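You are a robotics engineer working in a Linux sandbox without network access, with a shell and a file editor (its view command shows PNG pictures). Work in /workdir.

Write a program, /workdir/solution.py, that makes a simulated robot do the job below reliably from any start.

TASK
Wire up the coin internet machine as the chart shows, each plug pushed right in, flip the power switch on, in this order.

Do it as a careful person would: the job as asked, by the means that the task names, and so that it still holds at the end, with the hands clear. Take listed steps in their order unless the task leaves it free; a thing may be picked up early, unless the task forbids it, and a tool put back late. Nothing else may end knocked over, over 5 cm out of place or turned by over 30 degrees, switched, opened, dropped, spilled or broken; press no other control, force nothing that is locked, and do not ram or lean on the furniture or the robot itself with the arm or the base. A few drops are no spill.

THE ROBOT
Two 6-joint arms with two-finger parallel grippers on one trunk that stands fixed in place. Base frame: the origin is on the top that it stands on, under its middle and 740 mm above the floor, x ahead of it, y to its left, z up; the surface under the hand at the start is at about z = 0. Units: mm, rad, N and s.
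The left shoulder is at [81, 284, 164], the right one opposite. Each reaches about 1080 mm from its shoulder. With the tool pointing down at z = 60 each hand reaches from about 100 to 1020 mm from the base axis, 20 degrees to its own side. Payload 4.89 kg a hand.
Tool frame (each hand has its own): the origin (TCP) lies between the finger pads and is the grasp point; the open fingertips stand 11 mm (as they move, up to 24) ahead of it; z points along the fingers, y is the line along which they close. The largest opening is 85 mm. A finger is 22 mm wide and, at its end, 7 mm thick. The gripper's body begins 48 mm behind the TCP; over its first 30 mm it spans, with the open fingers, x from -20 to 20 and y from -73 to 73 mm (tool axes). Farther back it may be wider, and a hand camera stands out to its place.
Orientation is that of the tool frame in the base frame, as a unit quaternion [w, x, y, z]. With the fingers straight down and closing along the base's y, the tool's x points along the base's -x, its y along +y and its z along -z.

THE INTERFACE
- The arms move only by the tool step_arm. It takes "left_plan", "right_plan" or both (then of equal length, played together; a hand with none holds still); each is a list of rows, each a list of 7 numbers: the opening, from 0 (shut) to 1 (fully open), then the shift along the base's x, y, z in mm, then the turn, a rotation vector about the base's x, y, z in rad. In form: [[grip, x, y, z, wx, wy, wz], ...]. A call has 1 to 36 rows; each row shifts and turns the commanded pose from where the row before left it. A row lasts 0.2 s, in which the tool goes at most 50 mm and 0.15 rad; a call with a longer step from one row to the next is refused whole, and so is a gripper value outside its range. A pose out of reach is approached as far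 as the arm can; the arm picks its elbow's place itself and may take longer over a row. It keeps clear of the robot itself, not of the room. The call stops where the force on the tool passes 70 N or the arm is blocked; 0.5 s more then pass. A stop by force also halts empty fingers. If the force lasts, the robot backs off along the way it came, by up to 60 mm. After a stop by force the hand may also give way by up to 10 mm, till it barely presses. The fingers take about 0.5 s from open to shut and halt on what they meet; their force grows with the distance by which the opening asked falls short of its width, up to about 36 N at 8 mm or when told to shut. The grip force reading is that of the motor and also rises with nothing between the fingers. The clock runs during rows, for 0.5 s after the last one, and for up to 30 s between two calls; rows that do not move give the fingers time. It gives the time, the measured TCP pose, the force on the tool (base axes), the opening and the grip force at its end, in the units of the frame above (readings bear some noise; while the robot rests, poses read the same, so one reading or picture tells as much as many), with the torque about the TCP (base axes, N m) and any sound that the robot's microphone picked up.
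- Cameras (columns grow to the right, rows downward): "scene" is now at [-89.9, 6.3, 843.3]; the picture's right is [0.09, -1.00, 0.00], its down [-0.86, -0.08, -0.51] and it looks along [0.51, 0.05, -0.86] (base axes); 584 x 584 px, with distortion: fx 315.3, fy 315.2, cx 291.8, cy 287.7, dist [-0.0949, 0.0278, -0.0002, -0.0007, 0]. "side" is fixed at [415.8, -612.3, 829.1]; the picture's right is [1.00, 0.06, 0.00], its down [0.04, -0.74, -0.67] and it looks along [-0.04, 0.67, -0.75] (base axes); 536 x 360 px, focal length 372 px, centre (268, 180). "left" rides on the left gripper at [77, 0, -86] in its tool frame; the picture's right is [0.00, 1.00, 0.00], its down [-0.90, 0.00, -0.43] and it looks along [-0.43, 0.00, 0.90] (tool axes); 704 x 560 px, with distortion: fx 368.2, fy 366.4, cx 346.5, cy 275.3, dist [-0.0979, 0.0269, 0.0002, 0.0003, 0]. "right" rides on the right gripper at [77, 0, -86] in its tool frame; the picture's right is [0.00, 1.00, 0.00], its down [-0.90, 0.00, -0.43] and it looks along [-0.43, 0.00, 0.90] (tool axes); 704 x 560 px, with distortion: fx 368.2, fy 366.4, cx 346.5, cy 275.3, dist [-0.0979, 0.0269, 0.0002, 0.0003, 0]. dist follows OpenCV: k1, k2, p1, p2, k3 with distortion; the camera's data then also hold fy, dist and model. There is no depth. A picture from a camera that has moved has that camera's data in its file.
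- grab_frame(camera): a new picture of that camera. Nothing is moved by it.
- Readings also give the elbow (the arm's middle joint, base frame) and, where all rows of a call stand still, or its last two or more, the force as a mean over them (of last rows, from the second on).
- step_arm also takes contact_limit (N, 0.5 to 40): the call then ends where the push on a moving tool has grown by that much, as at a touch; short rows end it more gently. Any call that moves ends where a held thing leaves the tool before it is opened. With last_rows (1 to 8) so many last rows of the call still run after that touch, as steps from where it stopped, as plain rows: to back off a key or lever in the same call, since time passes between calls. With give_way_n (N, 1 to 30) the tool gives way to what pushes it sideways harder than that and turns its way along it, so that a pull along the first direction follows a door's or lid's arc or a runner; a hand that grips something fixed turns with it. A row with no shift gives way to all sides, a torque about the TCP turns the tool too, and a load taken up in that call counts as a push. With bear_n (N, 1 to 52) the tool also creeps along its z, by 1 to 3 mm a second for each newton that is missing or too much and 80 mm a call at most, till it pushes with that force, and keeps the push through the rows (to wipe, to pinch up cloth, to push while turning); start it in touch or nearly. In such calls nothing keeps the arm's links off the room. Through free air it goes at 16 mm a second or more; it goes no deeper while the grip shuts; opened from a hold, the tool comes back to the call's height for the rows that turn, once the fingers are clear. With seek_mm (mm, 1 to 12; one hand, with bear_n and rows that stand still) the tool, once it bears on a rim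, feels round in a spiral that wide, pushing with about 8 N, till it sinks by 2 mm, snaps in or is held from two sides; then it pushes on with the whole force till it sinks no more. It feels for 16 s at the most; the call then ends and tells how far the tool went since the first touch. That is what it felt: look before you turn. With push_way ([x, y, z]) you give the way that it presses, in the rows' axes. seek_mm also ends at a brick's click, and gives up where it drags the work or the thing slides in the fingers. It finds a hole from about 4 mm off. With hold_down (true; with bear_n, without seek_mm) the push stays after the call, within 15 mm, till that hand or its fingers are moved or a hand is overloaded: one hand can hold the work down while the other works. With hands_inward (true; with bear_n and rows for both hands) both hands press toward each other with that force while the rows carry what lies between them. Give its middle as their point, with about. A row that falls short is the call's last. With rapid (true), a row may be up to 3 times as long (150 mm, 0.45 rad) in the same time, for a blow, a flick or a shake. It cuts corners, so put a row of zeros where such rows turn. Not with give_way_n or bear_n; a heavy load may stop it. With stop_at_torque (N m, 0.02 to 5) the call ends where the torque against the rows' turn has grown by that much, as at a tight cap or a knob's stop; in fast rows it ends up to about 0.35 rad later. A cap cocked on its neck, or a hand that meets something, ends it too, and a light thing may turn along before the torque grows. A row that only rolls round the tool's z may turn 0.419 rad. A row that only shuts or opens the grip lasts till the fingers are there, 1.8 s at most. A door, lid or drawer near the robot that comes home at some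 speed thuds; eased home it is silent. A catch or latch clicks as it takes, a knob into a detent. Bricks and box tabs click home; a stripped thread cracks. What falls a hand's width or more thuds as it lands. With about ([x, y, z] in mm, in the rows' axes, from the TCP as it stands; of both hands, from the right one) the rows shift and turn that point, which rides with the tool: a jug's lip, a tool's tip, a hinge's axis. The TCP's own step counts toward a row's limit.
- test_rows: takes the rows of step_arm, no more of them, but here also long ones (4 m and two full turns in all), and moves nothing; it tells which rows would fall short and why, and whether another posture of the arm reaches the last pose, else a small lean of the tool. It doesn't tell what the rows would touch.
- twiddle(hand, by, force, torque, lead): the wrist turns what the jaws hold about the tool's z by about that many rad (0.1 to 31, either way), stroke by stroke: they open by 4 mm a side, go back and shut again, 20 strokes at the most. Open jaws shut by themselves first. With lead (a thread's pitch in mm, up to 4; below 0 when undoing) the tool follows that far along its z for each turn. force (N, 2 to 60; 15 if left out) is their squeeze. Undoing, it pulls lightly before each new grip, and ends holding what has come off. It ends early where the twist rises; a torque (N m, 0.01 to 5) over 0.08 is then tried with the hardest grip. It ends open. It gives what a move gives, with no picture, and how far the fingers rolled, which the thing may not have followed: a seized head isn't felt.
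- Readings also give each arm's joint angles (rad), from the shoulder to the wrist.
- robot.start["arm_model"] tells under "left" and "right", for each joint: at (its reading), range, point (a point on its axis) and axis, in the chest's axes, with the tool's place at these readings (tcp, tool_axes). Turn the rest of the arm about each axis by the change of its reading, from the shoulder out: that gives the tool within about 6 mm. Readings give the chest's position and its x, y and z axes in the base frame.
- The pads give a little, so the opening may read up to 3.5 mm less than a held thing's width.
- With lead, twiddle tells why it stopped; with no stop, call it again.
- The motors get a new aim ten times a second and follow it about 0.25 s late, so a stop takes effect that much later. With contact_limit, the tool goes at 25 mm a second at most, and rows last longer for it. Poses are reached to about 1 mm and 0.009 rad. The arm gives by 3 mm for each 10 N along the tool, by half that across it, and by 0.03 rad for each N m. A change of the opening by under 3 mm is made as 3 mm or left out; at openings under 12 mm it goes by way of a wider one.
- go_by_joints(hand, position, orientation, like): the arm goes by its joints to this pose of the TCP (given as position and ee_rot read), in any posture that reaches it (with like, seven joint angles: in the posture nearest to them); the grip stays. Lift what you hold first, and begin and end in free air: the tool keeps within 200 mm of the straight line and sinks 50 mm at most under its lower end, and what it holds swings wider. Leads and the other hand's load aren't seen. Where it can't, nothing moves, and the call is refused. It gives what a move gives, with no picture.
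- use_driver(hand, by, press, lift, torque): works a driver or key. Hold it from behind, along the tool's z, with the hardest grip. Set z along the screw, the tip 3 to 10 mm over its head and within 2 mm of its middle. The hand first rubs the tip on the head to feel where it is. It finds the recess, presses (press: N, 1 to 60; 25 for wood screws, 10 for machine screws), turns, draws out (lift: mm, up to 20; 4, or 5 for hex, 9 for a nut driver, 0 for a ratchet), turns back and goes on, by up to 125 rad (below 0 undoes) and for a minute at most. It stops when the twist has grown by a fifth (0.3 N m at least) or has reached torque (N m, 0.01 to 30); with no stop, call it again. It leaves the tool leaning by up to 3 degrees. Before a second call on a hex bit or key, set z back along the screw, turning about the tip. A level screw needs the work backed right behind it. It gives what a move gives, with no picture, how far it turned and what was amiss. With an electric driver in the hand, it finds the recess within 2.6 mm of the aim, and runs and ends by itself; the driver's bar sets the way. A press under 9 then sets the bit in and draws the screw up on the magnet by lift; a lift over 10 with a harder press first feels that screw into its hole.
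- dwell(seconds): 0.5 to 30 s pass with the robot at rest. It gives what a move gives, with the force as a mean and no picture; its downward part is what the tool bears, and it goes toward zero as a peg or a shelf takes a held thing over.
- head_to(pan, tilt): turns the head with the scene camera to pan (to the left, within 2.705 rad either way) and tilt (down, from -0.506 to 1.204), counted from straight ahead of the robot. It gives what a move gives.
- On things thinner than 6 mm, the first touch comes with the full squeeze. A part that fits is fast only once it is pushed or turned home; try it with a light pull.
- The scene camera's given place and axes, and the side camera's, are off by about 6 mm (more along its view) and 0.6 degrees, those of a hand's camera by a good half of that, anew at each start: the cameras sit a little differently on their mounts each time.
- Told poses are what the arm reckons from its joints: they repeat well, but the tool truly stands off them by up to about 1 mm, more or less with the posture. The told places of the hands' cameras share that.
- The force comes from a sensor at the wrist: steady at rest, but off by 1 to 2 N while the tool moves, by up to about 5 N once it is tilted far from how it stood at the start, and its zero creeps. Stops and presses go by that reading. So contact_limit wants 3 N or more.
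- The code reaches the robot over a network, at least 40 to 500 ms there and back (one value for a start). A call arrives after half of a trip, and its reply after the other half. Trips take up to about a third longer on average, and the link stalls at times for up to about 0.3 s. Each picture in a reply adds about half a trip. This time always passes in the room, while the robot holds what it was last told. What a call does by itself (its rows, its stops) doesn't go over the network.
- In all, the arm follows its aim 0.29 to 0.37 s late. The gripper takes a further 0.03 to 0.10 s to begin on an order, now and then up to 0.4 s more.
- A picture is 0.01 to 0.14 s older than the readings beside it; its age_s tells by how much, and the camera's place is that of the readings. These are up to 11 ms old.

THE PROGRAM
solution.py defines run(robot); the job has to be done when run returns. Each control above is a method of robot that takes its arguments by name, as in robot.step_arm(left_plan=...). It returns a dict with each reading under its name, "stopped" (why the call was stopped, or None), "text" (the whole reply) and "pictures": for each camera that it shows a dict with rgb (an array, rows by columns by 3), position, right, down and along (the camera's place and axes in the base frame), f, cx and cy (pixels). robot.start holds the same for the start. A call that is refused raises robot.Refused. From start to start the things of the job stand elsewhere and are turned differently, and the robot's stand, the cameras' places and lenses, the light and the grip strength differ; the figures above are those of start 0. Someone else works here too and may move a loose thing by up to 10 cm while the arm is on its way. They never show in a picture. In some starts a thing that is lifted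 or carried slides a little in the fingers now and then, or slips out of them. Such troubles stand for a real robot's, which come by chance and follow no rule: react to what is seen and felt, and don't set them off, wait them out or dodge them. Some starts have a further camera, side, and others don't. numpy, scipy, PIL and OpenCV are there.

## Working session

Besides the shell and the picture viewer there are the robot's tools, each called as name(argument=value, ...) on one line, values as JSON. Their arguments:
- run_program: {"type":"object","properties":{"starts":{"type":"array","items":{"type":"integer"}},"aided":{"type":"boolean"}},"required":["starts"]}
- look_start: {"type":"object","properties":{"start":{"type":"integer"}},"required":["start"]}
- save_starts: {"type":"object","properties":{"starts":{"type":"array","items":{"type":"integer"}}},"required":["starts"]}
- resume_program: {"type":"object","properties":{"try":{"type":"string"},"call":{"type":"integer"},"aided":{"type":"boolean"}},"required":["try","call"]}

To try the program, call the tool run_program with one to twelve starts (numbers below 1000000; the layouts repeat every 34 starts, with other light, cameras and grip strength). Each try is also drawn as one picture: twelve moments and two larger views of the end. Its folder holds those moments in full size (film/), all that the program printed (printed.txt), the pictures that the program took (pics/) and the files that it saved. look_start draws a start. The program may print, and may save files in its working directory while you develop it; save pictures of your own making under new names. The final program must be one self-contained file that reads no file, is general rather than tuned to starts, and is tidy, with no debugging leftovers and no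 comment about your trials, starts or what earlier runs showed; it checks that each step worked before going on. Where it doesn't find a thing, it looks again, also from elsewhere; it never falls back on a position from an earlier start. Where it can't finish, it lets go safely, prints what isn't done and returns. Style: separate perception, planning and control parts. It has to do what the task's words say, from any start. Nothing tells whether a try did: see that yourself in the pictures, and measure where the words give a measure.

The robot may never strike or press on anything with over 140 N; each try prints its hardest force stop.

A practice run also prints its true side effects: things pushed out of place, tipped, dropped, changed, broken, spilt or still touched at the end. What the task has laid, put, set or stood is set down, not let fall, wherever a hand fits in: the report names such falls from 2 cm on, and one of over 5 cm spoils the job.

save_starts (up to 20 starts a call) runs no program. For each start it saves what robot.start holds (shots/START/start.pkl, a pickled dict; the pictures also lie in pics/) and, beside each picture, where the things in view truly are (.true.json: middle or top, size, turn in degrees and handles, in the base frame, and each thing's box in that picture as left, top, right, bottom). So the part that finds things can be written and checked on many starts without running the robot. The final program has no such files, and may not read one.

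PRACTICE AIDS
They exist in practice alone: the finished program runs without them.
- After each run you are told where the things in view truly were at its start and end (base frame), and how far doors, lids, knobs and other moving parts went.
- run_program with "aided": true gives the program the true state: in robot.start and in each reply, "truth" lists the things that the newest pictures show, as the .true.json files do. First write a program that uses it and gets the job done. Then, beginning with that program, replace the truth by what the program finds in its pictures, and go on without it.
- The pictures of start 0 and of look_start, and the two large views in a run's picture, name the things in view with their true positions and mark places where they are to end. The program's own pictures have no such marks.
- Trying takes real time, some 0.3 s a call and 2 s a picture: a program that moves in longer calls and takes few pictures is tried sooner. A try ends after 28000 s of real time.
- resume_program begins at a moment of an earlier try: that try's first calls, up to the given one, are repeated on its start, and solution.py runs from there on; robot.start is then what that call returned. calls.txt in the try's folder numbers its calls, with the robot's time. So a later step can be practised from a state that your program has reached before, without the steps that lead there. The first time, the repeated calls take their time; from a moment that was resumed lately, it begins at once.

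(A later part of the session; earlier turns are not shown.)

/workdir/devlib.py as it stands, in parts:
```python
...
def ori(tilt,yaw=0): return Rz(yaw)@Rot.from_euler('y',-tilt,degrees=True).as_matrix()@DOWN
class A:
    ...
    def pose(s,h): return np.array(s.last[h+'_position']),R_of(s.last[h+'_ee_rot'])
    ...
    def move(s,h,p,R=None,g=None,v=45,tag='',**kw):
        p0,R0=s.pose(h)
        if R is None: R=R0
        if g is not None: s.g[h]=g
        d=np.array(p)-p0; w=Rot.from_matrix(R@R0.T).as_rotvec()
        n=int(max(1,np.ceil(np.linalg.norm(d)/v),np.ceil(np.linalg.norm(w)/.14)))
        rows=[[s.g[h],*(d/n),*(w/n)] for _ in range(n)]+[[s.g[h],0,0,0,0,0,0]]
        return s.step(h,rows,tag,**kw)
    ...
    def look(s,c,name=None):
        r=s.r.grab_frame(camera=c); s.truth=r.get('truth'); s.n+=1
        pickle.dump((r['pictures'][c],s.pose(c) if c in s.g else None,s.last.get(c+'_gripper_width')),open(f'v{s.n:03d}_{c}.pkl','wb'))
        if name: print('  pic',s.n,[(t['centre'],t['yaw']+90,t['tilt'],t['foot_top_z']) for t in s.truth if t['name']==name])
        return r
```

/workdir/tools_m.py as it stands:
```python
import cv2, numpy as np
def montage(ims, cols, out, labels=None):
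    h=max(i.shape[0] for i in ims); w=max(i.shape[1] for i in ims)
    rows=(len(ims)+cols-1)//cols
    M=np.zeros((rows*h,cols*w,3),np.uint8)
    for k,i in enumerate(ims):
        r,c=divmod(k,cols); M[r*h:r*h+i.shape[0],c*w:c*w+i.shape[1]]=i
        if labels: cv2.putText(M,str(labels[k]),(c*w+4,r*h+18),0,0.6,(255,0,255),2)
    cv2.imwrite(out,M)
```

run_program(starts=[1])

```text
start 1: the program ran to its end; ended at 39 s after 31 calls; force stops 0; side effects: none; picture: runs/006_start1/film.png
truly, at the start (base frame, mm): grey lead middle [201.0, 304.0, 3.0]; grey plug middle [286.0, 379.0, 7.0], turned -83.0 degrees; grey plug middle [301.0, 250.0, 7.0], turned -83.0 degrees; red lead middle [254.0, -5.0, 3.0]; red plug middle [325.0, 86.0, 7.0], turned -75.0 degrees; red plug middle [360.0, -50.0, 7.0], turned -75.0 degrees; yellow lead middle [224.0, 6.0, 3.0]; yellow plug middle [313.0, 137.0, 7.0], turned -83.0 degrees; yellow plug middle [342.0, -101.0, 7.0], turned -83.0 degrees; green lead middle [226.0, -347.0, 3.0]; green plug middle [349.0, -288.0, 7.0], turned -108.0 degrees; green plug middle [289.0, -468.0, 7.0], turned -108.0 degrees; power switch middle [463.0, -107.0, 100.0], turned to -25.0 degrees (shut -25.0, open 25.0); wiring chart middle [667.0, -30.0, 163.0], turned -90.0 degrees
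truly, at the end (base frame, mm): grey lead middle [201.0, 304.0, 3.0]; grey plug middle [286.0, 379.0, 7.0], turned -83.0 degrees; grey plug middle [301.0, 250.0, 7.0], turned -83.0 degrees; red lead middle [254.0, -5.0, 3.0]; red plug middle [325.0, 86.0, 7.0], turned -75.0 degrees; red plug middle [360.0, -50.0, 7.0], turned -75.0 degrees; yellow lead middle [224.0, 6.0, 3.0]; yellow plug middle [313.0, 137.0, 7.0], turned -83.0 degrees; yellow plug middle [342.0, -101.0, 7.0], turned -83.0 degrees; green lead middle [226.0, -347.0, 3.0]; green plug middle [349.0, -288.0, 7.0], turned -108.0 degrees; green plug middle [289.0, -468.0, 7.0], turned -108.0 degrees; power switch middle [463.0, -107.0, 100.0], turned to -25.0 degrees (shut -25.0, open 25.0)
truly, parts that move: power switch turns from -25 (shut) to 25 (open) degrees: -25 at the start, -25 to -25 on the way, -25 at the end
': None, 'text': 'every row is in reach', 'every row is in reach': ''}
left [300, 100, 27] {'stopped': None, 'text': 'every row is in reach', 'every row is in reach': ''}
a left [328.3, 405.8, 129.8] F [1.0, -0.1, -0.1] T [0.01, 0.15, 0.02] w 85.2 0.0  [] 10.2 1.8
a left [327.8, 406.1, 95.7] F [1.0, 0.6, 0.2] T [-0.08, 0.16, 0.01] w 85.2 0.0  ['left hand out of reach, approached as far as the arm can: row 1 (row 1'] 11.4 0.9
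time_s: 11.4
left_position: [327.8, 406.1, 95.7]
left_ee_rot: [0.128, -0.19, 0.973, 0.026]
left_contact_force: [1.0, 0.6, 0.2]
left_torque: [-0.08, 0.16, 0.01]
left_gripper_width: 85.2
left_grip_force: 0.0
left_joint angles: [-0.503, -0.714, 0.0, 2.766, 2.313, 1.541, -0.113]
left_elbow: [-180.1, 280.1, 484.9]
left hand out of reach, approached as far as the arm can: row 1 (row 1: the arm would meet the robot's body; short by 5.0 mm and 0.0 rad)
right_position: [419.7, -520.3, 350.4]
right_ee_rot: [0.0, 0.0, 1.0, 0.0]
right_contact_force: [0.3, 0.8, -0.1]
right_torque: [-0.1, 0.06, 0.0]
right_gripper_width: 85.2
right_grip_force: 0.1
right_joint angles: [-0.639, -0.342, 0.0, 1.841, 1.499, 1.571, -0.639]
right_elbow: [-49.9, -329.1, 563.9]
left joints allow a turn about the tool's z of: [2.793, -3.142]
chest position: [0.1, -0.1, 163.9]
chest axes: [[1.0, 0.0, 0.0], [0.0, 1.0, 0.0], [0.0, 0.0, 1.0]]
head pan, tilt: [-0.058, 1.059]
a left [251.4, -196.1, 110.1] F [0.6, 1.0, 0.9] T [-0.11, 0.14, -0.03] w 85.2 0.1  ['left hand out of reach, approached as far as the arm can: row 13 (row '] 16.8 2.0
[1.101, 0.421, 0.0, 1.752, 2.344, 1.677, 0.627]
a left [399.8, -320.2, 100.5] F [0.6, 0.8, 0.5] T [-0.12, 0.13, -0.03] w 85.2 0.0  [] 19.9 1.6
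[1.042, 0.822, 0.0, 1.093, 2.047, 1.792, 1.03]
park left [419.9, 519.3, 350.1] F [-0.1, -0.8, 0.3] T [0.1, -0.02, 0.01] w 85.2 0.0  [] 25.0 3.2
a right [236.1, 178.9, 122.9] F [-0.2, -0.7, 0.3] T [0.1, -0.05, 0.04] w 85.2 0.0  ['right hand out of reach, approached as far as the arm can: row 18 (row'] 29.7 3.3
[1.131, 0.372, 0.0, 1.782, 2.309, 1.728, 0.813]
a right [236.6, 178.8, 122.9] F [-0.2, -0.5, 0.5] T [0.09, -0.04, 0.03] w 85.2 0.1  ['right hand out of reach, approached as far as the arm can: row 1 (row '] 31.7 0.9
[1.129, 0.372, 0.0, 1.784, 2.309, 1.728, 0.813]
a right [369.9, 289.8, 99.8] F [-0.6, -0.9, -0.1] T [0.13, -0.13, 0.04] w 85.2 0.0  [] 33.6 1.5
[1.056, 0.728, 0.0, 1.267, 2.129, 1.798, 1.035]
park right [419.2, -519.2, 350.8] F [0.2, 0.3, -0.2] T [-0.05, 0.04, 0.01] w 85.2 0.0  [] 38.6 2.9
```

```bash
cd /workdir; d=$(ls -d runs/* | tail -1); cat $d/printed.txt | cut -c1-600; cp $d/film.png tmp/a.png
```

```text
park right [419.5, -520.5, 350.3] F [0.3, 0.1, -0.7] T [-0.01, 0.07, 0.01] w 85.2 0.1  [] 2.6 1.7
left [328, 406, 27] {'stopped': None, 'text': "left hand would fall short: row 2 (row 2: the arm would meet the robot's body; short by 68.0 mm and 0.0 rad; another posture of the arm reaches the last pose)", 'left hand would fall short': "row 2 (row 2: the arm would meet the robot's body; short by 68.0 mm and 0.0 rad; another posture of the arm reaches the last pose)"}
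left [328, 406, 27] {'stopped': None, 'text': 'every row is in reach', 'every row is in reach': ''}
left [290, 406, 27] {'stopped': None, 'text': "left hand would fall short: row 2 (row 2: the arm would meet the robot's body; short by 22.0 mm and 0.0 rad; no clear posture reaches the last pose from here; it does with the tool turned by [-0.192, 0.192, 0.0] rad about the base axes)", 'left hand would fall short': "row 2 (row 2: the arm would meet the robot's body; short by 22.0 mm and 0.0 rad; no clear posture reaches the last pose from here; it does with the tool turned by [-0.192, 0.192, 0.0] rad about the base axes)"}
left [260, 420, 27] {'stopped': None, 'text': "left hand would fall short: row 1, 2 (row 1: the arm would meet the robot's body; short by 6.0 mm and 0.017 rad; no clear posture reaches the last pose from here; it does with the tool turned by [0.035, 0.262, 0.0] rad about the base axes)", 'left hand would fall short': "row 1, 2 (row 1: the arm would meet the robot's body; short by 6.0 mm and 0.017 rad; no clear posture reaches the last pose from here; it does with the tool turned by [0.035, 0.262, 0.0] rad about the base axes)"}
left [260, 420, 27] {'stopped': None, 'text': "left hand would fall short: row 2 (row 2: the arm would meet the robot's body; short by 36.0 mm and 0.0 rad; no clear posture reaches the last pose from here; it does with the tool turned by [-0.262, 0.035, 0.052] rad about the base axes)", 'left hand would fall short': "row 2 (row 2: the arm would meet the robot's body; short by 36.0 mm and 0.0 rad; no clear posture reaches the last pose from here; it does with the tool turned by [-0.262, 0.035, 0.052] rad about the base axes)"}
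left [201, 311, 27] {'stopped': None, 'text': "left hand would fall short: row 1, 2 (row 1: the arm would meet the robot's body; short by 9.0 mm and 0.0 rad; no clear posture reaches the last pose from here; it does with the tool turned by [0.209, 0.471, 0.0] rad about the base axes)", 'left hand would fall short': "row 1, 2 (row 1: the arm would meet the robot's body; short by 9.0 mm and 0.0 rad; no clear posture reaches the last pose from here; it does with the tool turned by [0.209, 0.471, 0.0] rad about the base axes)"}
left [150, -280, 27] {'stopped': None, 'text': 'left hand would fall short: row 1, 2 (row 1: the arm would meet the other arm; short by 141.0 mm and 0.157 rad; no clear posture reaches the last pose from here)', 'left hand would fall short': 'row 1, 2 (row 1: the arm would meet the other arm; short by 141.0 mm and 0.157 rad; no clear posture reaches the last pose from here)'}
left [201, -366, 27] {'stopped': None, 'text': 'left hand would fall short: row 1, 2 (row 1: the arm would meet the other arm; short by 128.0 mm and 0.14 rad; no clear posture reaches the last pose from here)', 'left hand would fall short': 'row 1, 2 (row 1: the arm would meet the other arm; short by 128.0 mm and 0.14 rad; no clear posture reaches the last pose from here)'}
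left [400, -320, 27] {'stopped': None, 'text': 'every row is in reach', 'every row is in reach': ''}
left [300, -500, 27] {'stopped': None, 'text': 'left hand would fall short: row 1, 2 (row 1: the arm is stretched; short by 58.0 mm and 0.017 rad; no clear posture reaches the last pose from here)', 'left hand would fall short': 'row 1, 2 (row 1: the arm is stretched; short by 58.0 mm and 0.017 rad; no clear posture reaches the last pose from here)'}
left [150, 0, 27] {'stopped': None, 'text': 'every row is in reach', 'every row is in reach': ''}
left [200, 0, 27] {'stopped': None, 'text': 'every row is in reach', 'every row is in reach': ''}
left [200, 150, 27] {'stopped': None, 'text': 'every row is in reach', 'every row is in reach': ''}
left [300, 100, 27] {'stopped': None, 'text': 'every row is in reach', 'every row is in reach': ''}
left [300, 100, 27] {'stopped': None, 'text': 'every row is in reach', 'every row is in reach': ''}
a left [328.3, 405.8, 129.8] F [1.0, -0.1, -0.1] T [0.01, 0.15, 0.02] w 85.2 0.0  [] 10.2 1.8
a left [327.8, 406.1, 95.7] F [1.0, 0.6, 0.2] T [-0.08, 0.16, 0.01] w 85.2 0.0  ['left hand out of reach, approached as far as the arm can: row 1 (row 1'] 11.4 0.9
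time_s: 11.4
left_position: [327.8, 406.1, 95.7]
left_ee_rot: [0.128, -0.19, 0.973, 0.026]
left_contact_force: [1.0, 0.6, 0.2]
left_torque: [-0.08, 0.16, 0.01]
left_gripper_width: 85.2
left_grip_force: 0.0
left_joint angles: [-0.503, -0.714, 0.0, 2.766, 2.313, 1.541, -0.113]
left_elbow: [-180.1, 280.1, 484.9]
left hand out of reach, approached as far as the arm can: row 1 (row 1: the arm would meet the robot's body; short by 5.0 mm and 0.0 rad)
right_position: [419.7, -520.3, 350.4]
right_ee_rot: [0.0, 0.0, 1.0, 0.0]
right_contact_force: [0.3, 0.8, -0.1]
right_torque: [-0.1, 0.06, 0.0]
right_gripper_width: 85.2
right_grip_force: 0.1
right_joint angles: [-0.639, -0.342, 0.0, 1.841, 1.499, 1.571, -0.639]
right_elbow: [-49.9, -329.1, 563.9]
left joints allow a turn about the tool's z of: [2.793, -3.142]
chest position: [0.1, -0.1, 163.9]
chest axes: [[1.0, 0.0, 0.0], [0.0, 1.0, 0.0], [0.0, 0.0, 1.0]]
head pan, tilt: [-0.058, 1.059]
a left [251.4, -196.1, 110.1] F [0.6, 1.0, 0.9] T [-0.11, 0.14, -0.03] w 85.2 0.1  ['left hand out of reach, approached as far as the arm can: row 13 (row '] 16.8 2.0
[1.101, 0.421, 0.0, 1.752, 2.344, 1.677, 0.627]
a left [399.8, -320.2, 100.5] F [0.6, 0.8, 0.5] T [-0.12, 0.13, -0.03] w 85.2 0.0  [] 19.9 1.6
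[1.042, 0.822, 0.0, 1.093, 2.047, 1.792, 1.03]
park left [419.9, 519.3, 350.1] F [-0.1, -0.8, 0.3] T [0.1, -0.02, 0.01] w 85.2 0.0  [] 25.0 3.2
a right [236.1, 178.9, 122.9] F [-0.2, -0.7, 0.3] T [0.1, -0.05, 0.04] w 85.2 0.0  ['right hand out of reach, approached as far as the arm can: row 18 (row'] 29.7 3.3
[1.131, 0.372, 0.0, 1.782, 2.309, 1.728, 0.813]
a right [236.6, 178.8, 122.9] F [-0.2, -0.5, 0.5] T [0.09, -0.04, 0.03] w 85.2 0.1  ['right hand out of reach, approached as far as the arm can: row 1 (row '] 31.7 0.9
[1.129, 0.372, 0.0, 1.784, 2.309, 1.728, 0.813]
a right [369.9, 289.8, 99.8] F [-0.6, -0.9, -0.1] T [0.13, -0.13, 0.04] w 85.2 0.0  [] 33.6 1.5
[1.056, 0.728, 0.0, 1.267, 2.129, 1.798, 1.035]
park right [419.2, -519.2, 350.8] F [0.2, 0.3, -0.2] T [-0.05, 0.04, 0.01] w 85.2 0.0  [] 38.6 2.9
```

View /workdir/tmp/a.png

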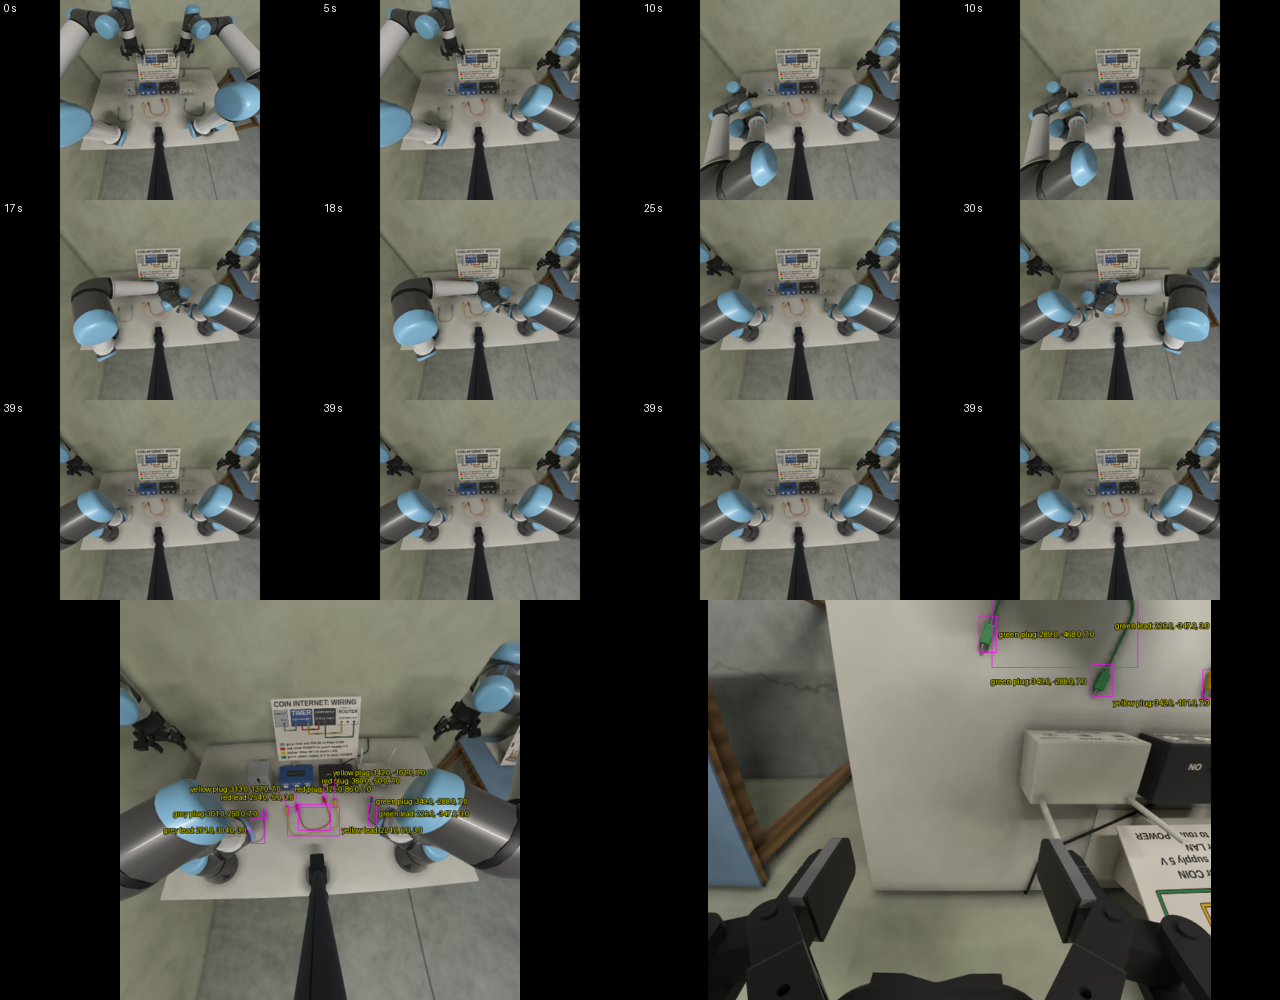

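```bash
cd /workdir; python3 -c "
from tools_m import *
import pickle,glob
def L(r,n):
    f=glob.glob(f'runs/{r}/v{n:03d}_*.pkl')[0]; return pickle.load(open(f,'rb'))[0]['rgb'][...,::-1]
ims=[L('005_start8',n)[:,152:552] for n in (7,8,9,10,17,18,23,25)]
montage(ims,4,'tmp/a.png',[7,8,9,10,17,18,23,25])
ims=[cv2.resize(L('005_start8',41)[190:370,130:470],None,fx=2.5,fy=2.5,interpolation=cv2.INTER_CUBIC),cv2.resize(L('004_start0',41)[210:390,120:460],None,fx=2.5,fy=2.5,interpolation=cv2.INTER_CUBIC)]
montage(ims,2,'tmp/b.png')
"
```

```text
(no output)
```

View /workdir/tmp/a.png

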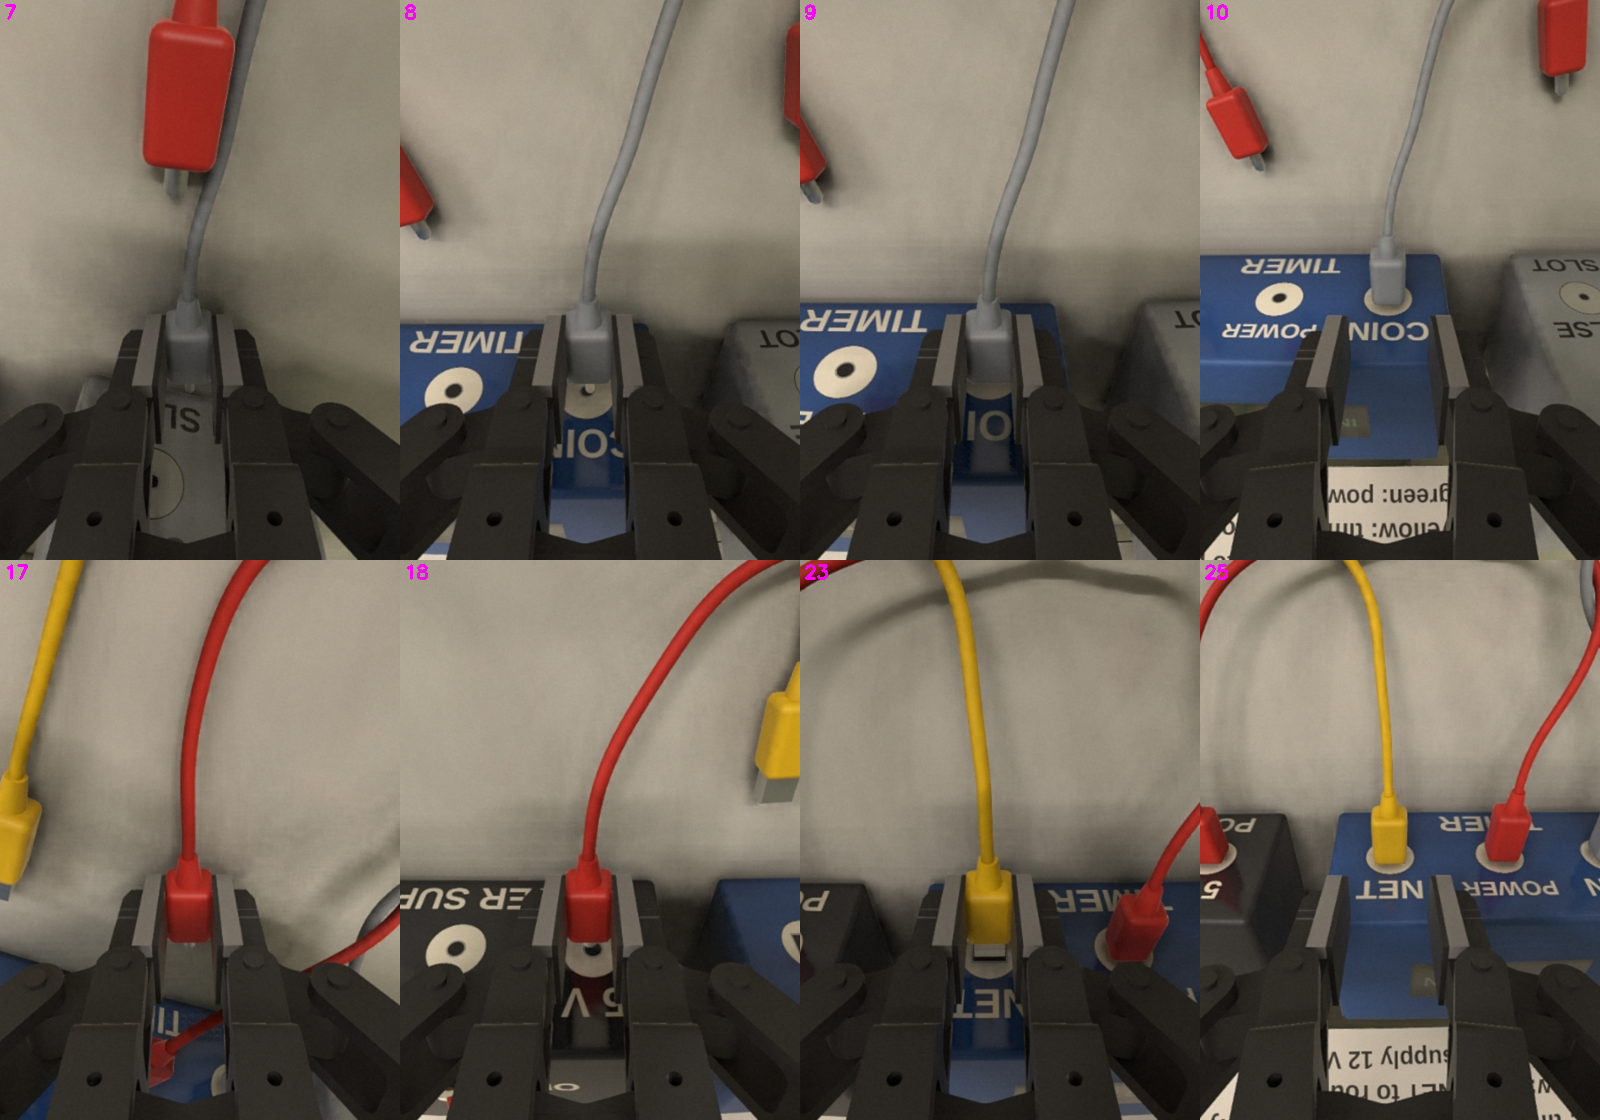

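View /workdir/tmp/b.png

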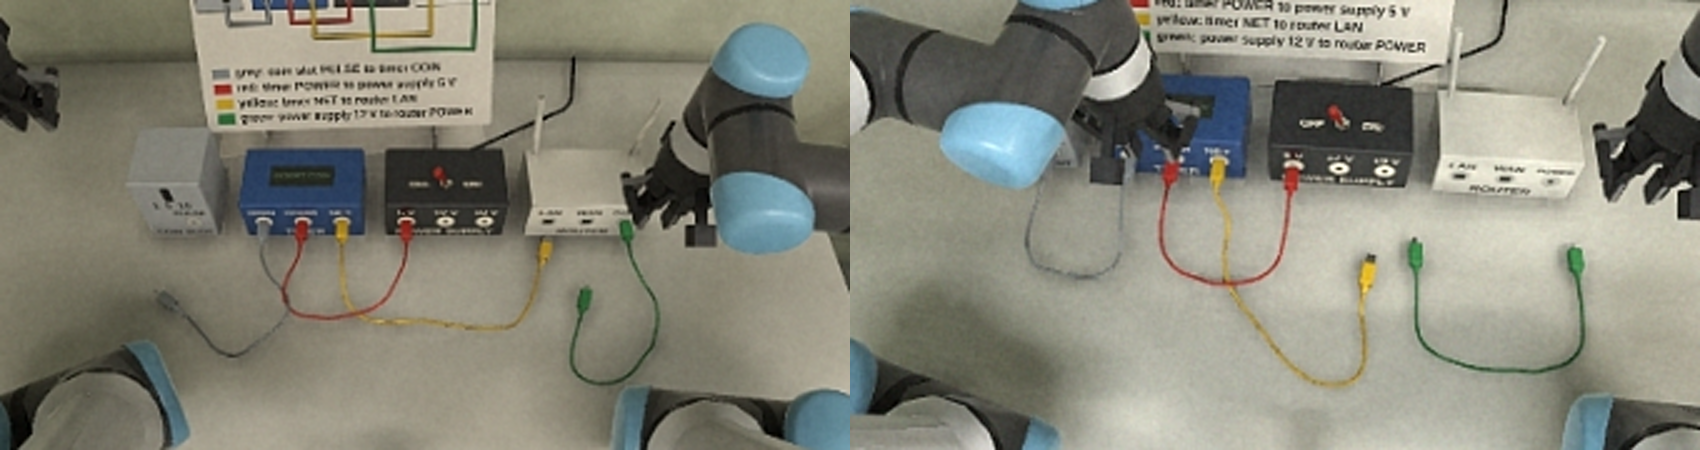

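```bash
cd /workdir; cat > solution.py <<'E'
import sys; sys.path.insert(0,'/workdir')
from devlib import *
def ok(a,h,poses):
    p0,R0=a.pose(h); rows=[]
    for p,R in poses:
        rows.append([.2,*(np.array(p)-p0),*Rot.from_matrix(R@R0.T).as_rotvec()]); p0,R0=np.array(p),R
    r=a.r.test_rows(**{h+'_plan':[[float(x) for x in q] for q in rows]})
    return 'every row' in r['text']
def run(robot):
    a=A(robot); sw=[t for t in a.truth if t['name']=='power switch'][0]['pivot']; fx=sw[0]-35; my=sw[1]
    a.move('left',[400,240,340],ori(-25)); a.move('right',[400,-240,340],ori(-25))
    a.look('left');a.look('right');a.look('scene')
    a.move('right',[420,-520,380],ori(0))
    for h,s in (('left',1),('right',-1)):
        a.move(h,[fx-110,s*60,200],ori(10),tag='c');a.look(h)
        a.move(h,[fx-70,s*90,110],ori(28,-20*s),tag='c');a.look(h)
        a.move(h,[fx-70,s*20,110],ori(25,25*s),tag='c');a.look(h)
        a.move(h,[fx-30,my+70,260],ori(40),tag='c');a.look(h)
        if my==-15:
          for x,y in ([(378,240),(378,290),(378,340),(428,340),(378,190)] if h=='left' else [(378,290),(378,340),(428,340)])+[(378,-320),(378,-370),(378,-420),(428,-420)]:
            print(h,x,y,[t for t in (0,5,10,15,20,30) if ok(a,h,[([x-58,y,130],ori(t)),(np.array([x-45,y,40])-ori(t)[:,2]*20,ori(t)),(np.array([x-15,y,40])-ori(t)[:,2]*20,ori(t))])])
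          if h=='left':
            for ang in (0,-30,-60):
              for t in (-40,-30,-20,-10,0,10,15):
                out=[]
                for yaw in(0,35,-35):
                  lo,hi=120,400
                  for i in range(5):
                    r=(lo+hi)/2; p=np.array([60+r*np.cos(np.radians(ang)),420+r*np.sin(np.radians(ang)),7]); R=ori(t,yaw)
                    if ok(a,h,[([380,200,150],R),(p-R[:,2]*70,R),(p-R[:,2]*20,R)]): hi=r
                    else: lo=r
                  out.append(int(hi))
                print('minr',ang,t,out)
        a.move(h,[420,s*520,380],ori(0))
    if my==-15:
        a.move('left',[330,110,150],ori(0),g=.2)
        a.move('right',[330,-60,110],ori(55,90),tag='side'); a.look('right')
        a.move('left',[330,110,150],ori(0,90),g=.33); a.look('right')
        a.move('left',[420,520,380],ori(0))
        a.move('right',[480,-330,300],ori(30,60)); a.look('right')
        a.move('left',[450,480,250],ori(30,-80)); a.look('left')
E
```

```text
(no output)
```

run_program(starts=[0,3,9,10,19,27], aided=true)

```text
start 0: the program ran to its end; ended at 181 s after 445 calls; force stops 0; side effects: none; picture: runs/007_start0/film.png
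truly, at the start (base frame, mm): grey lead middle [276.0, 329.0, 3.0]; grey plug middle [389.0, 346.0, 7.0], turned -116.0 degrees; grey plug middle [331.0, 229.0, 7.0], turned -116.0 degrees; red lead middle [204.0, 242.0, 4.0]; red plug middle [287.0, 322.0, 7.0], turned -83.0 degrees; red plug middle [303.0, 183.0, 7.0], turned -83.0 degrees; yellow lead middle [234.0, 67.0, 3.0]; yellow plug middle [373.0, 176.0, 7.0], turned -106.0 degrees; yellow plug middle [307.0, -54.0, 7.0], turned -106.0 degrees; green lead middle [240.0, -209.0, 3.0]; green plug middle [335.0, -111.0, 7.0], turned -88.0 degrees; green plug middle [341.0, -301.0, 7.0], turned -88.0 degrees; power switch middle [463.0, -7.0, 100.0], turned to -25.0 degrees (shut -25.0, open 25.0); wiring chart middle [667.0, 67.0, 163.0], turned -89.0 degrees
truly, at the end (base frame, mm): grey lead middle [276.0, 329.0, 3.0]; grey plug middle [389.0, 346.0, 7.0], turned -116.0 degrees; grey plug middle [331.0, 229.0, 7.0], turned -116.0 degrees; red lead middle [204.0, 242.0, 4.0]; red plug middle [287.0, 322.0, 7.0], turned -83.0 degrees; red plug middle [303.0, 183.0, 7.0], turned -83.0 degrees; yellow lead middle [234.0, 67.0, 3.0]; yellow plug middle [373.0, 176.0, 7.0], turned -106.0 degrees; yellow plug middle [307.0, -54.0, 7.0], turned -106.0 degrees; green lead middle [240.0, -209.0, 3.0]; green plug middle [335.0, -111.0, 7.0], turned -88.0 degrees; green plug middle [341.0, -301.0, 7.0], turned -88.0 degrees; power switch middle [463.0, -7.0, 100.0], turned to -25.0 degrees (shut -25.0, open 25.0)
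truly, parts that move: power switch turns from -25 (shut) to 25 (open) degrees: -25 at the start, -25 to -25 on the way, -25 at the end
c left [318.2, 60.5, 199.8] F [0.3, -0.2, 0.8] T [0.06, 0.03, 0.01] w 85.2 0.0  [] 10.3 1.5
c left [358.1, 89.6, 109.4] F [1.2, -1.3, 1.0] T [0.22, 0.14, 0.08] w 85.2 0.1  [] 12.7 1.1
c left [358.2, 19.9, 110.1] F [0.0, 0.0, 1.3] T [-0.02, 0.02, 0.01] w 85.2 0.1  [] 15.5 1.3
c left [397.9, 55.2, 260.5] F [0.5, -1.4, 0.9] T [0.18, 0.04, 0.12] w 85.2 0.1  [] 17.9 1.1
left 378 240 [0, 5, 10, 15, 20]
left 378 290 [0, 5, 10]
left 378 340 [0, 5, 10]
left 428 340 [0, 5, 10, 15]
left 378 190 [0, 5, 10, 15, 20, 30]
left 378 -320 [0]
left 378 -370 [0, 5, 10]
left 378 -420 [0, 5, 10]
left 428 -420 [0, 5, 10, 15, 20]
minr 0 -40 [128, 128, 128]
minr 0 -30 [128, 155, 128]
minr 0 -20 [146, 190, 163]
minr 0 -10 [198, 207, 207]
minr 0 0 [251, 251, 251]
minr 0 10 [303, 295, 295]
minr 0 15 [330, 321, 312]
minr -30 -40 [128, 172, 128]
minr -30 -30 [155, 198, 128]
minr -30 -20 [181, 207, 146]
minr -30 -10 [207, 216, 198]
minr -30 0 [251, 251, 251]
minr -30 10 [303, 277, 303]
minr -30 15 [321, 286, 330]
minr -60 -40 [163, 216, 128]
minr -60 -30 [190, 216, 146]
minr -60 -20 [207, 225, 172]
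minr -60 -10 [216, 242, 207]
minr -60 0 [251, 251, 251]
minr -60 10 [277, 251, 303]
minr -60 15 [295, 242, 330]
c right [317.9, -60.2, 199.9] F [-0.8, -1.2, 1.0] T [0.16, -0.1, 0.04] w 85.2 0.1  [] 133.8 2.0
c right [358.1, -90.2, 110.7] F [-1.8, -1.0, 1.3] T [0.06, -0.14, 0.05] w 85.2 0.1  [] 136.1 1.1
c right [358.1, -19.9, 109.8] F [0.0, -0.9, 1.5] T [0.15, 0.04, 0.07] w 85.2 0.0  [] 138.9 1.2
c right [398.7, 54.9, 259.4] F [-2.3, -1.7, 0.2] T [0.15, -0.28, 0.17] w 85.2 0.0  [] 141.4 1.0
right 378 290 [0]
right 378 340 [0]
right 428 340 [0, 5, 10, 15, 20]
right 378 -320 [0, 5, 10]
right 378 -370 [0, 5]
right 378 -420 [0, 5]
right 428 -420 [0, 5, 10, 15]
side right [329.3, -59.9, 109.4] F [-3.9, -3.3, -1.0] T [0.35, -0.34, -0.45] w 85.2 0.1  [] 165.1 2.6

start 3: the program ran to its end; ended at 31 s after 24 calls; force stops 0; side effects: none; picture: runs/007_start3/film.png
truly, at the start (base frame, mm): grey lead middle [281.0, 266.0, 3.0]; grey plug middle [384.0, 315.0, 7.0], turned -99.0 degrees; grey plug middle [363.0, 186.0, 7.0], turned -99.0 degrees; red lead middle [264.0, -6.0, 3.0]; red plug middle [350.0, 65.0, 7.0], turned -86.0 degrees; red plug middle [361.0, -75.0, 7.0], turned -86.0 degrees; yellow lead middle [168.0, -88.0, 3.0]; yellow plug middle [253.0, 46.0, 7.0], turned -81.0 degrees; yellow plug middle [289.0, -191.0, 7.0], turned -81.0 degrees; green lead middle [223.0, -325.0, 3.0]; green plug middle [319.0, -229.0, 7.0], turned -89.0 degrees; green plug middle [321.0, -419.0, 7.0], turned -89.0 degrees; power switch middle [463.0, -157.0, 100.0], turned to -25.0 degrees (shut -25.0, open 25.0); wiring chart middle [665.0, -88.0, 163.0], turned -89.0 degrees
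truly, at the end (base frame, mm): grey lead middle [281.0, 266.0, 3.0]; grey plug middle [384.0, 315.0, 7.0], turned -99.0 degrees; grey plug middle [363.0, 186.0, 7.0], turned -99.0 degrees; red lead middle [264.0, -6.0, 3.0]; red plug middle [350.0, 65.0, 7.0], turned -86.0 degrees; red plug middle [361.0, -75.0, 7.0], turned -86.0 degrees; yellow lead middle [168.0, -88.0, 3.0]; yellow plug middle [253.0, 46.0, 7.0], turned -81.0 degrees; yellow plug middle [289.0, -191.0, 7.0], turned -81.0 degrees; green lead middle [223.0, -325.0, 3.0]; green plug middle [319.0, -229.0, 7.0], turned -89.0 degrees; green plug middle [321.0, -419.0, 7.0], turned -89.0 degrees; power switch middle [463.0, -157.0, 100.0], turned to -25.0 degrees (shut -25.0, open 25.0)
truly, parts that move: power switch turns from -25 (shut) to 25 (open) degrees: -25 at the start, -25 to -25 on the way, -25 at the end
c left [317.9, 60.0, 199.9] F [0.4, 0.0, 0.4] T [0.0, 0.07, 0.0] w 85.1 0.0  [] 8.4 1.2
c left [357.2, 90.2, 109.5] F [-0.4, -0.7, 0.5] T [0.09, -0.01, 0.05] w 85.1 0.0  [] 10.3 1.1
c left [357.8, 19.8, 110.2] F [1.6, 0.1, 0.3] T [-0.02, 0.21, 0.01] w 85.1 0.1  [] 12.5 1.3
c left [398.4, -95.0, 260.3] F [0.6, -0.7, 0.7] T [0.08, 0.12, 0.02] w 85.1 0.0  [] 14.6 1.2
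c right [317.6, -60.2, 199.3] F [-0.3, -0.8, 0.3] T [0.1, -0.06, 0.01] w 85.1 0.0  [] 21.8 2.0
c right [358.3, -89.9, 110.7] F [-0.3, -0.4, -0.5] T [0.06, -0.07, 0.03] w 85.1 0.1  [] 23.6 0.9
c right [357.4, -19.5, 109.7] F [0.0, -1.0, -1.0] T [0.07, -0.08, 0.06] w 85.1 0.0  [] 25.9 1.1
c right [398.6, -95.2, 260.6] F [-0.1, -0.7, -1.3] T [0.05, -0.13, 0.04] w 85.1 0.0  [] 27.7 0.9

start 9: the program ran to its end; ended at 40 s after 24 calls; force stops 0; side effects: none; picture: runs/007_start9/film.png
truly, at the start (base frame, mm): grey lead middle [263.0, 219.0, 3.0]; grey plug middle [316.0, 305.0, 7.0], turned -59.0 degrees; grey plug middle [383.0, 194.0, 7.0], turned -59.0 degrees; red lead middle [133.0, 134.0, 3.0]; red plug middle [243.0, 168.0, 7.0], turned -110.0 degrees; red plug middle [195.0, 37.0, 7.0], turned -110.0 degrees; yellow lead middle [219.0, -115.0, 3.0]; yellow plug middle [326.0, 2.0, 7.0], turned -92.0 degrees; yellow plug middle [319.0, -238.0, 7.0], turned -92.0 degrees; green lead middle [273.0, -419.0, 3.0]; green plug middle [310.0, -288.0, 7.0], turned -60.0 degrees; green plug middle [406.0, -452.0, 7.0], turned -60.0 degrees; power switch middle [413.0, -107.0, 100.0], turned to -25.0 degrees (shut -25.0, open 25.0); wiring chart middle [617.0, -30.0, 163.0], turned -90.0 degrees
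truly, at the end (base frame, mm): grey lead middle [263.0, 219.0, 3.0]; grey plug middle [316.0, 305.0, 7.0], turned -59.0 degrees; grey plug middle [383.0, 194.0, 7.0], turned -59.0 degrees; red lead middle [133.0, 134.0, 3.0]; red plug middle [243.0, 168.0, 7.0], turned -110.0 degrees; red plug middle [195.0, 37.0, 7.0], turned -110.0 degrees; yellow lead middle [219.0, -115.0, 3.0]; yellow plug middle [326.0, 2.0, 7.0], turned -92.0 degrees; yellow plug middle [319.0, -238.0, 7.0], turned -92.0 degrees; green lead middle [273.0, -419.0, 3.0]; green plug middle [310.0, -288.0, 7.0], turned -60.0 degrees; green plug middle [406.0, -452.0, 7.0], turned -60.0 degrees; power switch middle [413.0, -107.0, 100.0], turned to -25.0 degrees (shut -25.0, open 25.0)
truly, parts that move: power switch turns from -25 (shut) to 25 (open) degrees: -25 at the start, -25 to -25 on the way, -25 at the end
c left [268.0, 61.0, 200.0] F [-0.2, 0.8, 0.7] T [-0.11, 0.0, -0.02] w 85.1 0.0  [] 10.7 1.4
c left [308.2, 89.4, 110.3] F [-0.9, 0.2, -0.2] T [-0.04, -0.13, 0.02] w 85.1 0.0  [] 13.4 1.1
c left [307.9, 20.5, 110.6] F [-0.2, 0.7, 0.1] T [-0.1, 0.0, -0.05] w 85.1 0.0  [] 16.4 1.3
c left [348.1, -45.5, 260.3] F [-0.3, 0.6, -0.3] T [-0.1, -0.08, -0.05] w 85.1 0.0  [] 19.0 1.1
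c right [266.8, -59.8, 199.3] F [-0.3, -1.6, 0.4] T [0.21, -0.02, 0.02] w 85.1 0.0  [] 27.2 2.1
c right [308.5, -90.5, 110.1] F [-1.5, 0.1, -0.9] T [0.03, -0.21, -0.03] w 85.1 0.1  [] 29.9 1.2
c right [308.2, -19.3, 110.2] F [-0.6, -1.3, 1.1] T [0.19, -0.02, 0.08] w 85.1 0.0  [] 32.8 1.2
c right [347.6, -45.3, 259.9] F [-1.6, -1.3, -0.7] T [0.12, -0.21, 0.11] w 85.1 0.1  [] 35.5 1.1

start 10: the program ran to its end; ended at 30 s after 24 calls; force stops 0; side effects: none; picture: runs/007_start10/film.png
truly, at the start (base frame, mm): grey lead middle [150.0, 206.0, 3.0]; grey plug middle [205.0, 305.0, 7.0], turned -64.0 degrees; grey plug middle [263.0, 189.0, 7.0], turned -64.0 degrees; red lead middle [271.0, 211.0, 3.0]; red plug middle [357.0, 288.0, 7.0], turned -85.0 degrees; red plug middle [368.0, 148.0, 7.0], turned -85.0 degrees; yellow lead middle [242.0, -42.0, 3.0]; yellow plug middle [340.0, 83.0, 7.0], turned -87.0 degrees; yellow plug middle [352.0, -157.0, 7.0], turned -87.0 degrees; green lead middle [293.0, -401.0, 3.0]; green plug middle [366.0, -287.0, 7.0], turned -77.0 degrees; green plug middle [409.0, -472.0, 7.0], turned -77.0 degrees; power switch middle [463.0, -57.0, 100.0], turned to -25.0 degrees (shut -25.0, open 25.0); wiring chart middle [667.0, 20.0, 163.0], turned -90.0 degrees
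truly, at the end (base frame, mm): grey lead middle [150.0, 206.0, 3.0]; grey plug middle [205.0, 305.0, 7.0], turned -64.0 degrees; grey plug middle [263.0, 189.0, 7.0], turned -64.0 degrees; red lead middle [271.0, 211.0, 3.0]; red plug middle [357.0, 288.0, 7.0], turned -85.0 degrees; red plug middle [368.0, 148.0, 7.0], turned -85.0 degrees; yellow lead middle [242.0, -42.0, 3.0]; yellow plug middle [340.0, 83.0, 7.0], turned -87.0 degrees; yellow plug middle [352.0, -157.0, 7.0], turned -87.0 degrees; green lead middle [293.0, -401.0, 3.0]; green plug middle [366.0, -287.0, 7.0], turned -77.0 degrees; green plug middle [409.0, -472.0, 7.0], turned -77.0 degrees; power switch middle [463.0, -57.0, 100.0], turned to -25.0 degrees (shut -25.0, open 25.0)
truly, parts that move: power switch turns from -25 (shut) to 25 (open) degrees: -25 at the start, -25 to -25 on the way, -25 at the end
c left [317.6, 60.9, 200.5] F [0.3, -0.2, 0.1] T [0.01, 0.04, 0.03] w 85.1 0.1  [] 8.2 1.3
c left [358.6, 90.1, 109.6] F [0.4, -1.0, 1.1] T [0.12, 0.08, 0.09] w 85.1 0.0  [] 10.0 1.0
c left [357.4, 19.6, 110.3] F [-1.0, -0.4, -0.2] T [0.05, -0.14, 0.01] w 85.1 0.2  [] 12.2 1.3
c left [398.8, 4.9, 260.5] F [-0.5, -0.6, -0.2] T [0.06, -0.08, 0.08] w 85.1 0.1  [] 14.0 1.1
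c right [318.9, -59.5, 199.2] F [0.4, -0.5, 0.3] T [0.06, 0.05, -0.01] w 85.1 0.0  [] 20.7 2.2
c right [357.6, -89.5, 110.5] F [0.1, 0.0, 0.4] T [0.0, 0.07, -0.06] w 85.1 0.1  [] 22.5 0.9
c right [358.3, -20.8, 109.7] F [0.3, -0.9, 0.1] T [0.13, 0.02, 0.04] w 85.1 0.0  [] 24.7 1.1
c right [398.5, 5.1, 260.0] F [0.3, -0.8, -0.3] T [0.08, 0.0, 0.02] w 85.1 0.1  [] 26.5 0.9

start 19: the program ran to its end; ended at 35 s after 24 calls; force stops 0; side effects: none; picture: runs/007_start19/film.png
truly, at the start (base frame, mm): grey lead middle [314.0, 433.0, 3.0]; grey plug middle [428.0, 442.0, 7.0], turned -120.0 degrees; grey plug middle [362.0, 330.0, 7.0], turned -120.0 degrees; red lead middle [220.0, 198.0, 3.0]; red plug middle [329.0, 234.0, 7.0], turned -109.0 degrees; red plug middle [284.0, 101.0, 7.0], turned -109.0 degrees; yellow lead middle [182.0, 26.0, 4.0]; yellow plug middle [261.0, 163.0, 7.0], turned -79.0 degrees; yellow plug middle [308.0, -75.0, 7.0], turned -80.0 degrees; green lead middle [244.0, -335.0, 3.0]; green plug middle [316.0, -219.0, 7.0], turned -76.0 degrees; green plug middle [361.0, -404.0, 7.0], turned -76.0 degrees; power switch middle [463.0, -57.0, 100.0], turned to -25.0 degrees (shut -25.0, open 25.0); wiring chart middle [678.0, 27.0, 163.0], turned -89.0 degrees
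truly, at the end (base frame, mm): grey lead middle [314.0, 433.0, 3.0]; grey plug middle [428.0, 442.0, 7.0], turned -120.0 degrees; grey plug middle [362.0, 330.0, 7.0], turned -120.0 degrees; red lead middle [220.0, 198.0, 3.0]; red plug middle [329.0, 234.0, 7.0], turned -109.0 degrees; red plug middle [284.0, 101.0, 7.0], turned -109.0 degrees; yellow lead middle [182.0, 26.0, 4.0]; yellow plug middle [261.0, 163.0, 7.0], turned -79.0 degrees; yellow plug middle [308.0, -75.0, 7.0], turned -80.0 degrees; green lead middle [244.0, -335.0, 3.0]; green plug middle [316.0, -219.0, 7.0], turned -76.0 degrees; green plug middle [361.0, -404.0, 7.0], turned -76.0 degrees; power switch middle [463.0, -57.0, 100.0], turned to -25.0 degrees (shut -25.0, open 25.0)
truly, parts that move: power switch turns from -25 (shut) to 25 (open) degrees: -25 at the start, -25 to -25 on the way, -25 at the end
c left [317.9, 59.6, 199.6] F [0.2, 0.0, 0.5] T [0.01, 0.05, 0.02] w 85.1 0.1  [] 9.6 1.4
c left [357.4, 89.1, 110.0] F [-0.1, -0.8, 0.8] T [0.14, 0.04, 0.06] w 85.1 0.2  [] 11.8 1.2
c left [357.9, 20.3, 110.1] F [0.4, 0.0, 0.5] T [0.02, 0.1, 0.04] w 85.1 0.0  [] 14.4 1.5
c left [398.6, 5.6, 259.8] F [-0.7, -1.2, 0.4] T [0.15, -0.03, 0.12] w 85.1 0.1  [] 16.6 1.2
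c right [317.1, -60.0, 199.9] F [0.2, -0.3, 0.4] T [0.05, 0.04, 0.01] w 85.1 0.0  [] 23.9 1.9
c right [358.3, -89.4, 110.0] F [0.4, -0.8, 0.9] T [0.04, 0.1, 0.06] w 85.1 0.0  [] 26.1 1.1
c right [357.7, -20.2, 109.8] F [0.7, -1.0, -0.8] T [0.08, 0.05, 0.03] w 85.1 0.1  [] 28.7 1.4
c right [398.7, 4.9, 260.2] F [1.1, -1.0, -0.7] T [0.06, 0.05, 0.07] w 85.1 0.0  [] 30.9 1.0

start 27: the program ran to its end; ended at 34 s after 24 calls; force stops 0; side effects: none; picture: runs/007_start27/film.png
truly, at the start (base frame, mm): grey lead middle [182.0, 247.0, 3.0]; grey plug middle [262.0, 328.0, 7.0], turned -80.0 degrees; grey plug middle [285.0, 200.0, 7.0], turned -80.0 degrees; red lead middle [160.0, 60.0, 3.0]; red plug middle [227.0, 155.0, 7.0], turned -72.0 degrees; red plug middle [269.0, 21.0, 7.0], turned -72.0 degrees; yellow lead middle [274.0, 48.0, 3.0]; yellow plug middle [371.0, 172.0, 7.0], turned -87.0 degrees; yellow plug middle [383.0, -67.0, 7.0], turned -87.0 degrees; green lead middle [122.0, -147.0, 3.0]; green plug middle [256.0, -123.0, 7.0], turned -124.0 degrees; green plug middle [150.0, -280.0, 7.0], turned -124.0 degrees; power switch middle [463.0, -57.0, 100.0], turned to -25.0 degrees (shut -25.0, open 25.0); wiring chart middle [667.0, 20.0, 163.0], turned -90.0 degrees
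truly, at the end (base frame, mm): grey lead middle [182.0, 247.0, 3.0]; grey plug middle [262.0, 328.0, 7.0], turned -80.0 degrees; grey plug middle [285.0, 200.0, 7.0], turned -80.0 degrees; red lead middle [160.0, 60.0, 3.0]; red plug middle [227.0, 155.0, 7.0], turned -72.0 degrees; red plug middle [269.0, 21.0, 7.0], turned -72.0 degrees; yellow lead middle [274.0, 48.0, 3.0]; yellow plug middle [371.0, 172.0, 7.0], turned -87.0 degrees; yellow plug middle [383.0, -67.0, 7.0], turned -87.0 degrees; green lead middle [122.0, -147.0, 3.0]; green plug middle [256.0, -123.0, 7.0], turned -124.0 degrees; green plug middle [150.0, -280.0, 7.0], turned -124.0 degrees; power switch middle [463.0, -57.0, 100.0], turned to -25.0 degrees (shut -25.0, open 25.0)
truly, parts that move: power switch turns from -25 (shut) to 25 (open) degrees: -25 at the start, -25 to -25 on the way, -25 at the end
c left [318.3, 60.2, 199.9] F [0.9, -0.2, 0.0] T [0.03, 0.14, 0.0] w 85.1 0.1  [] 9.4 1.5
c left [358.2, 89.3, 110.2] F [-0.3, -0.4, 1.9] T [0.15, 0.09, 0.05] w 85.1 0.0  [] 11.6 1.3
c left [358.2, 20.1, 109.9] F [0.3, 0.1, 0.8] T [-0.02, 0.1, -0.02] w 85.1 0.0  [] 14.2 1.4
c left [397.6, 5.0, 260.0] F [1.0, -0.6, 2.0] T [0.1, 0.31, 0.05] w 85.1 0.1  [] 16.3 1.2
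c right [318.0, -59.4, 199.5] F [0.9, 0.6, -0.2] T [-0.11, 0.13, -0.01] w 85.1 0.0  [] 23.6 1.9
c right [358.8, -90.4, 110.7] F [0.4, 1.7, 0.0] T [-0.23, 0.06, -0.09] w 85.1 0.1  [] 25.8 1.0
c right [358.0, -19.7, 109.6] F [0.7, -0.2, -1.2] T [0.01, 0.05, -0.01] w 85.1 0.0  [] 28.4 1.2
c right [398.2, 4.5, 260.4] F [1.5, 2.2, -2.5] T [-0.24, -0.04, -0.21] w 85.1 0.0  [] 30.5 1.0
```

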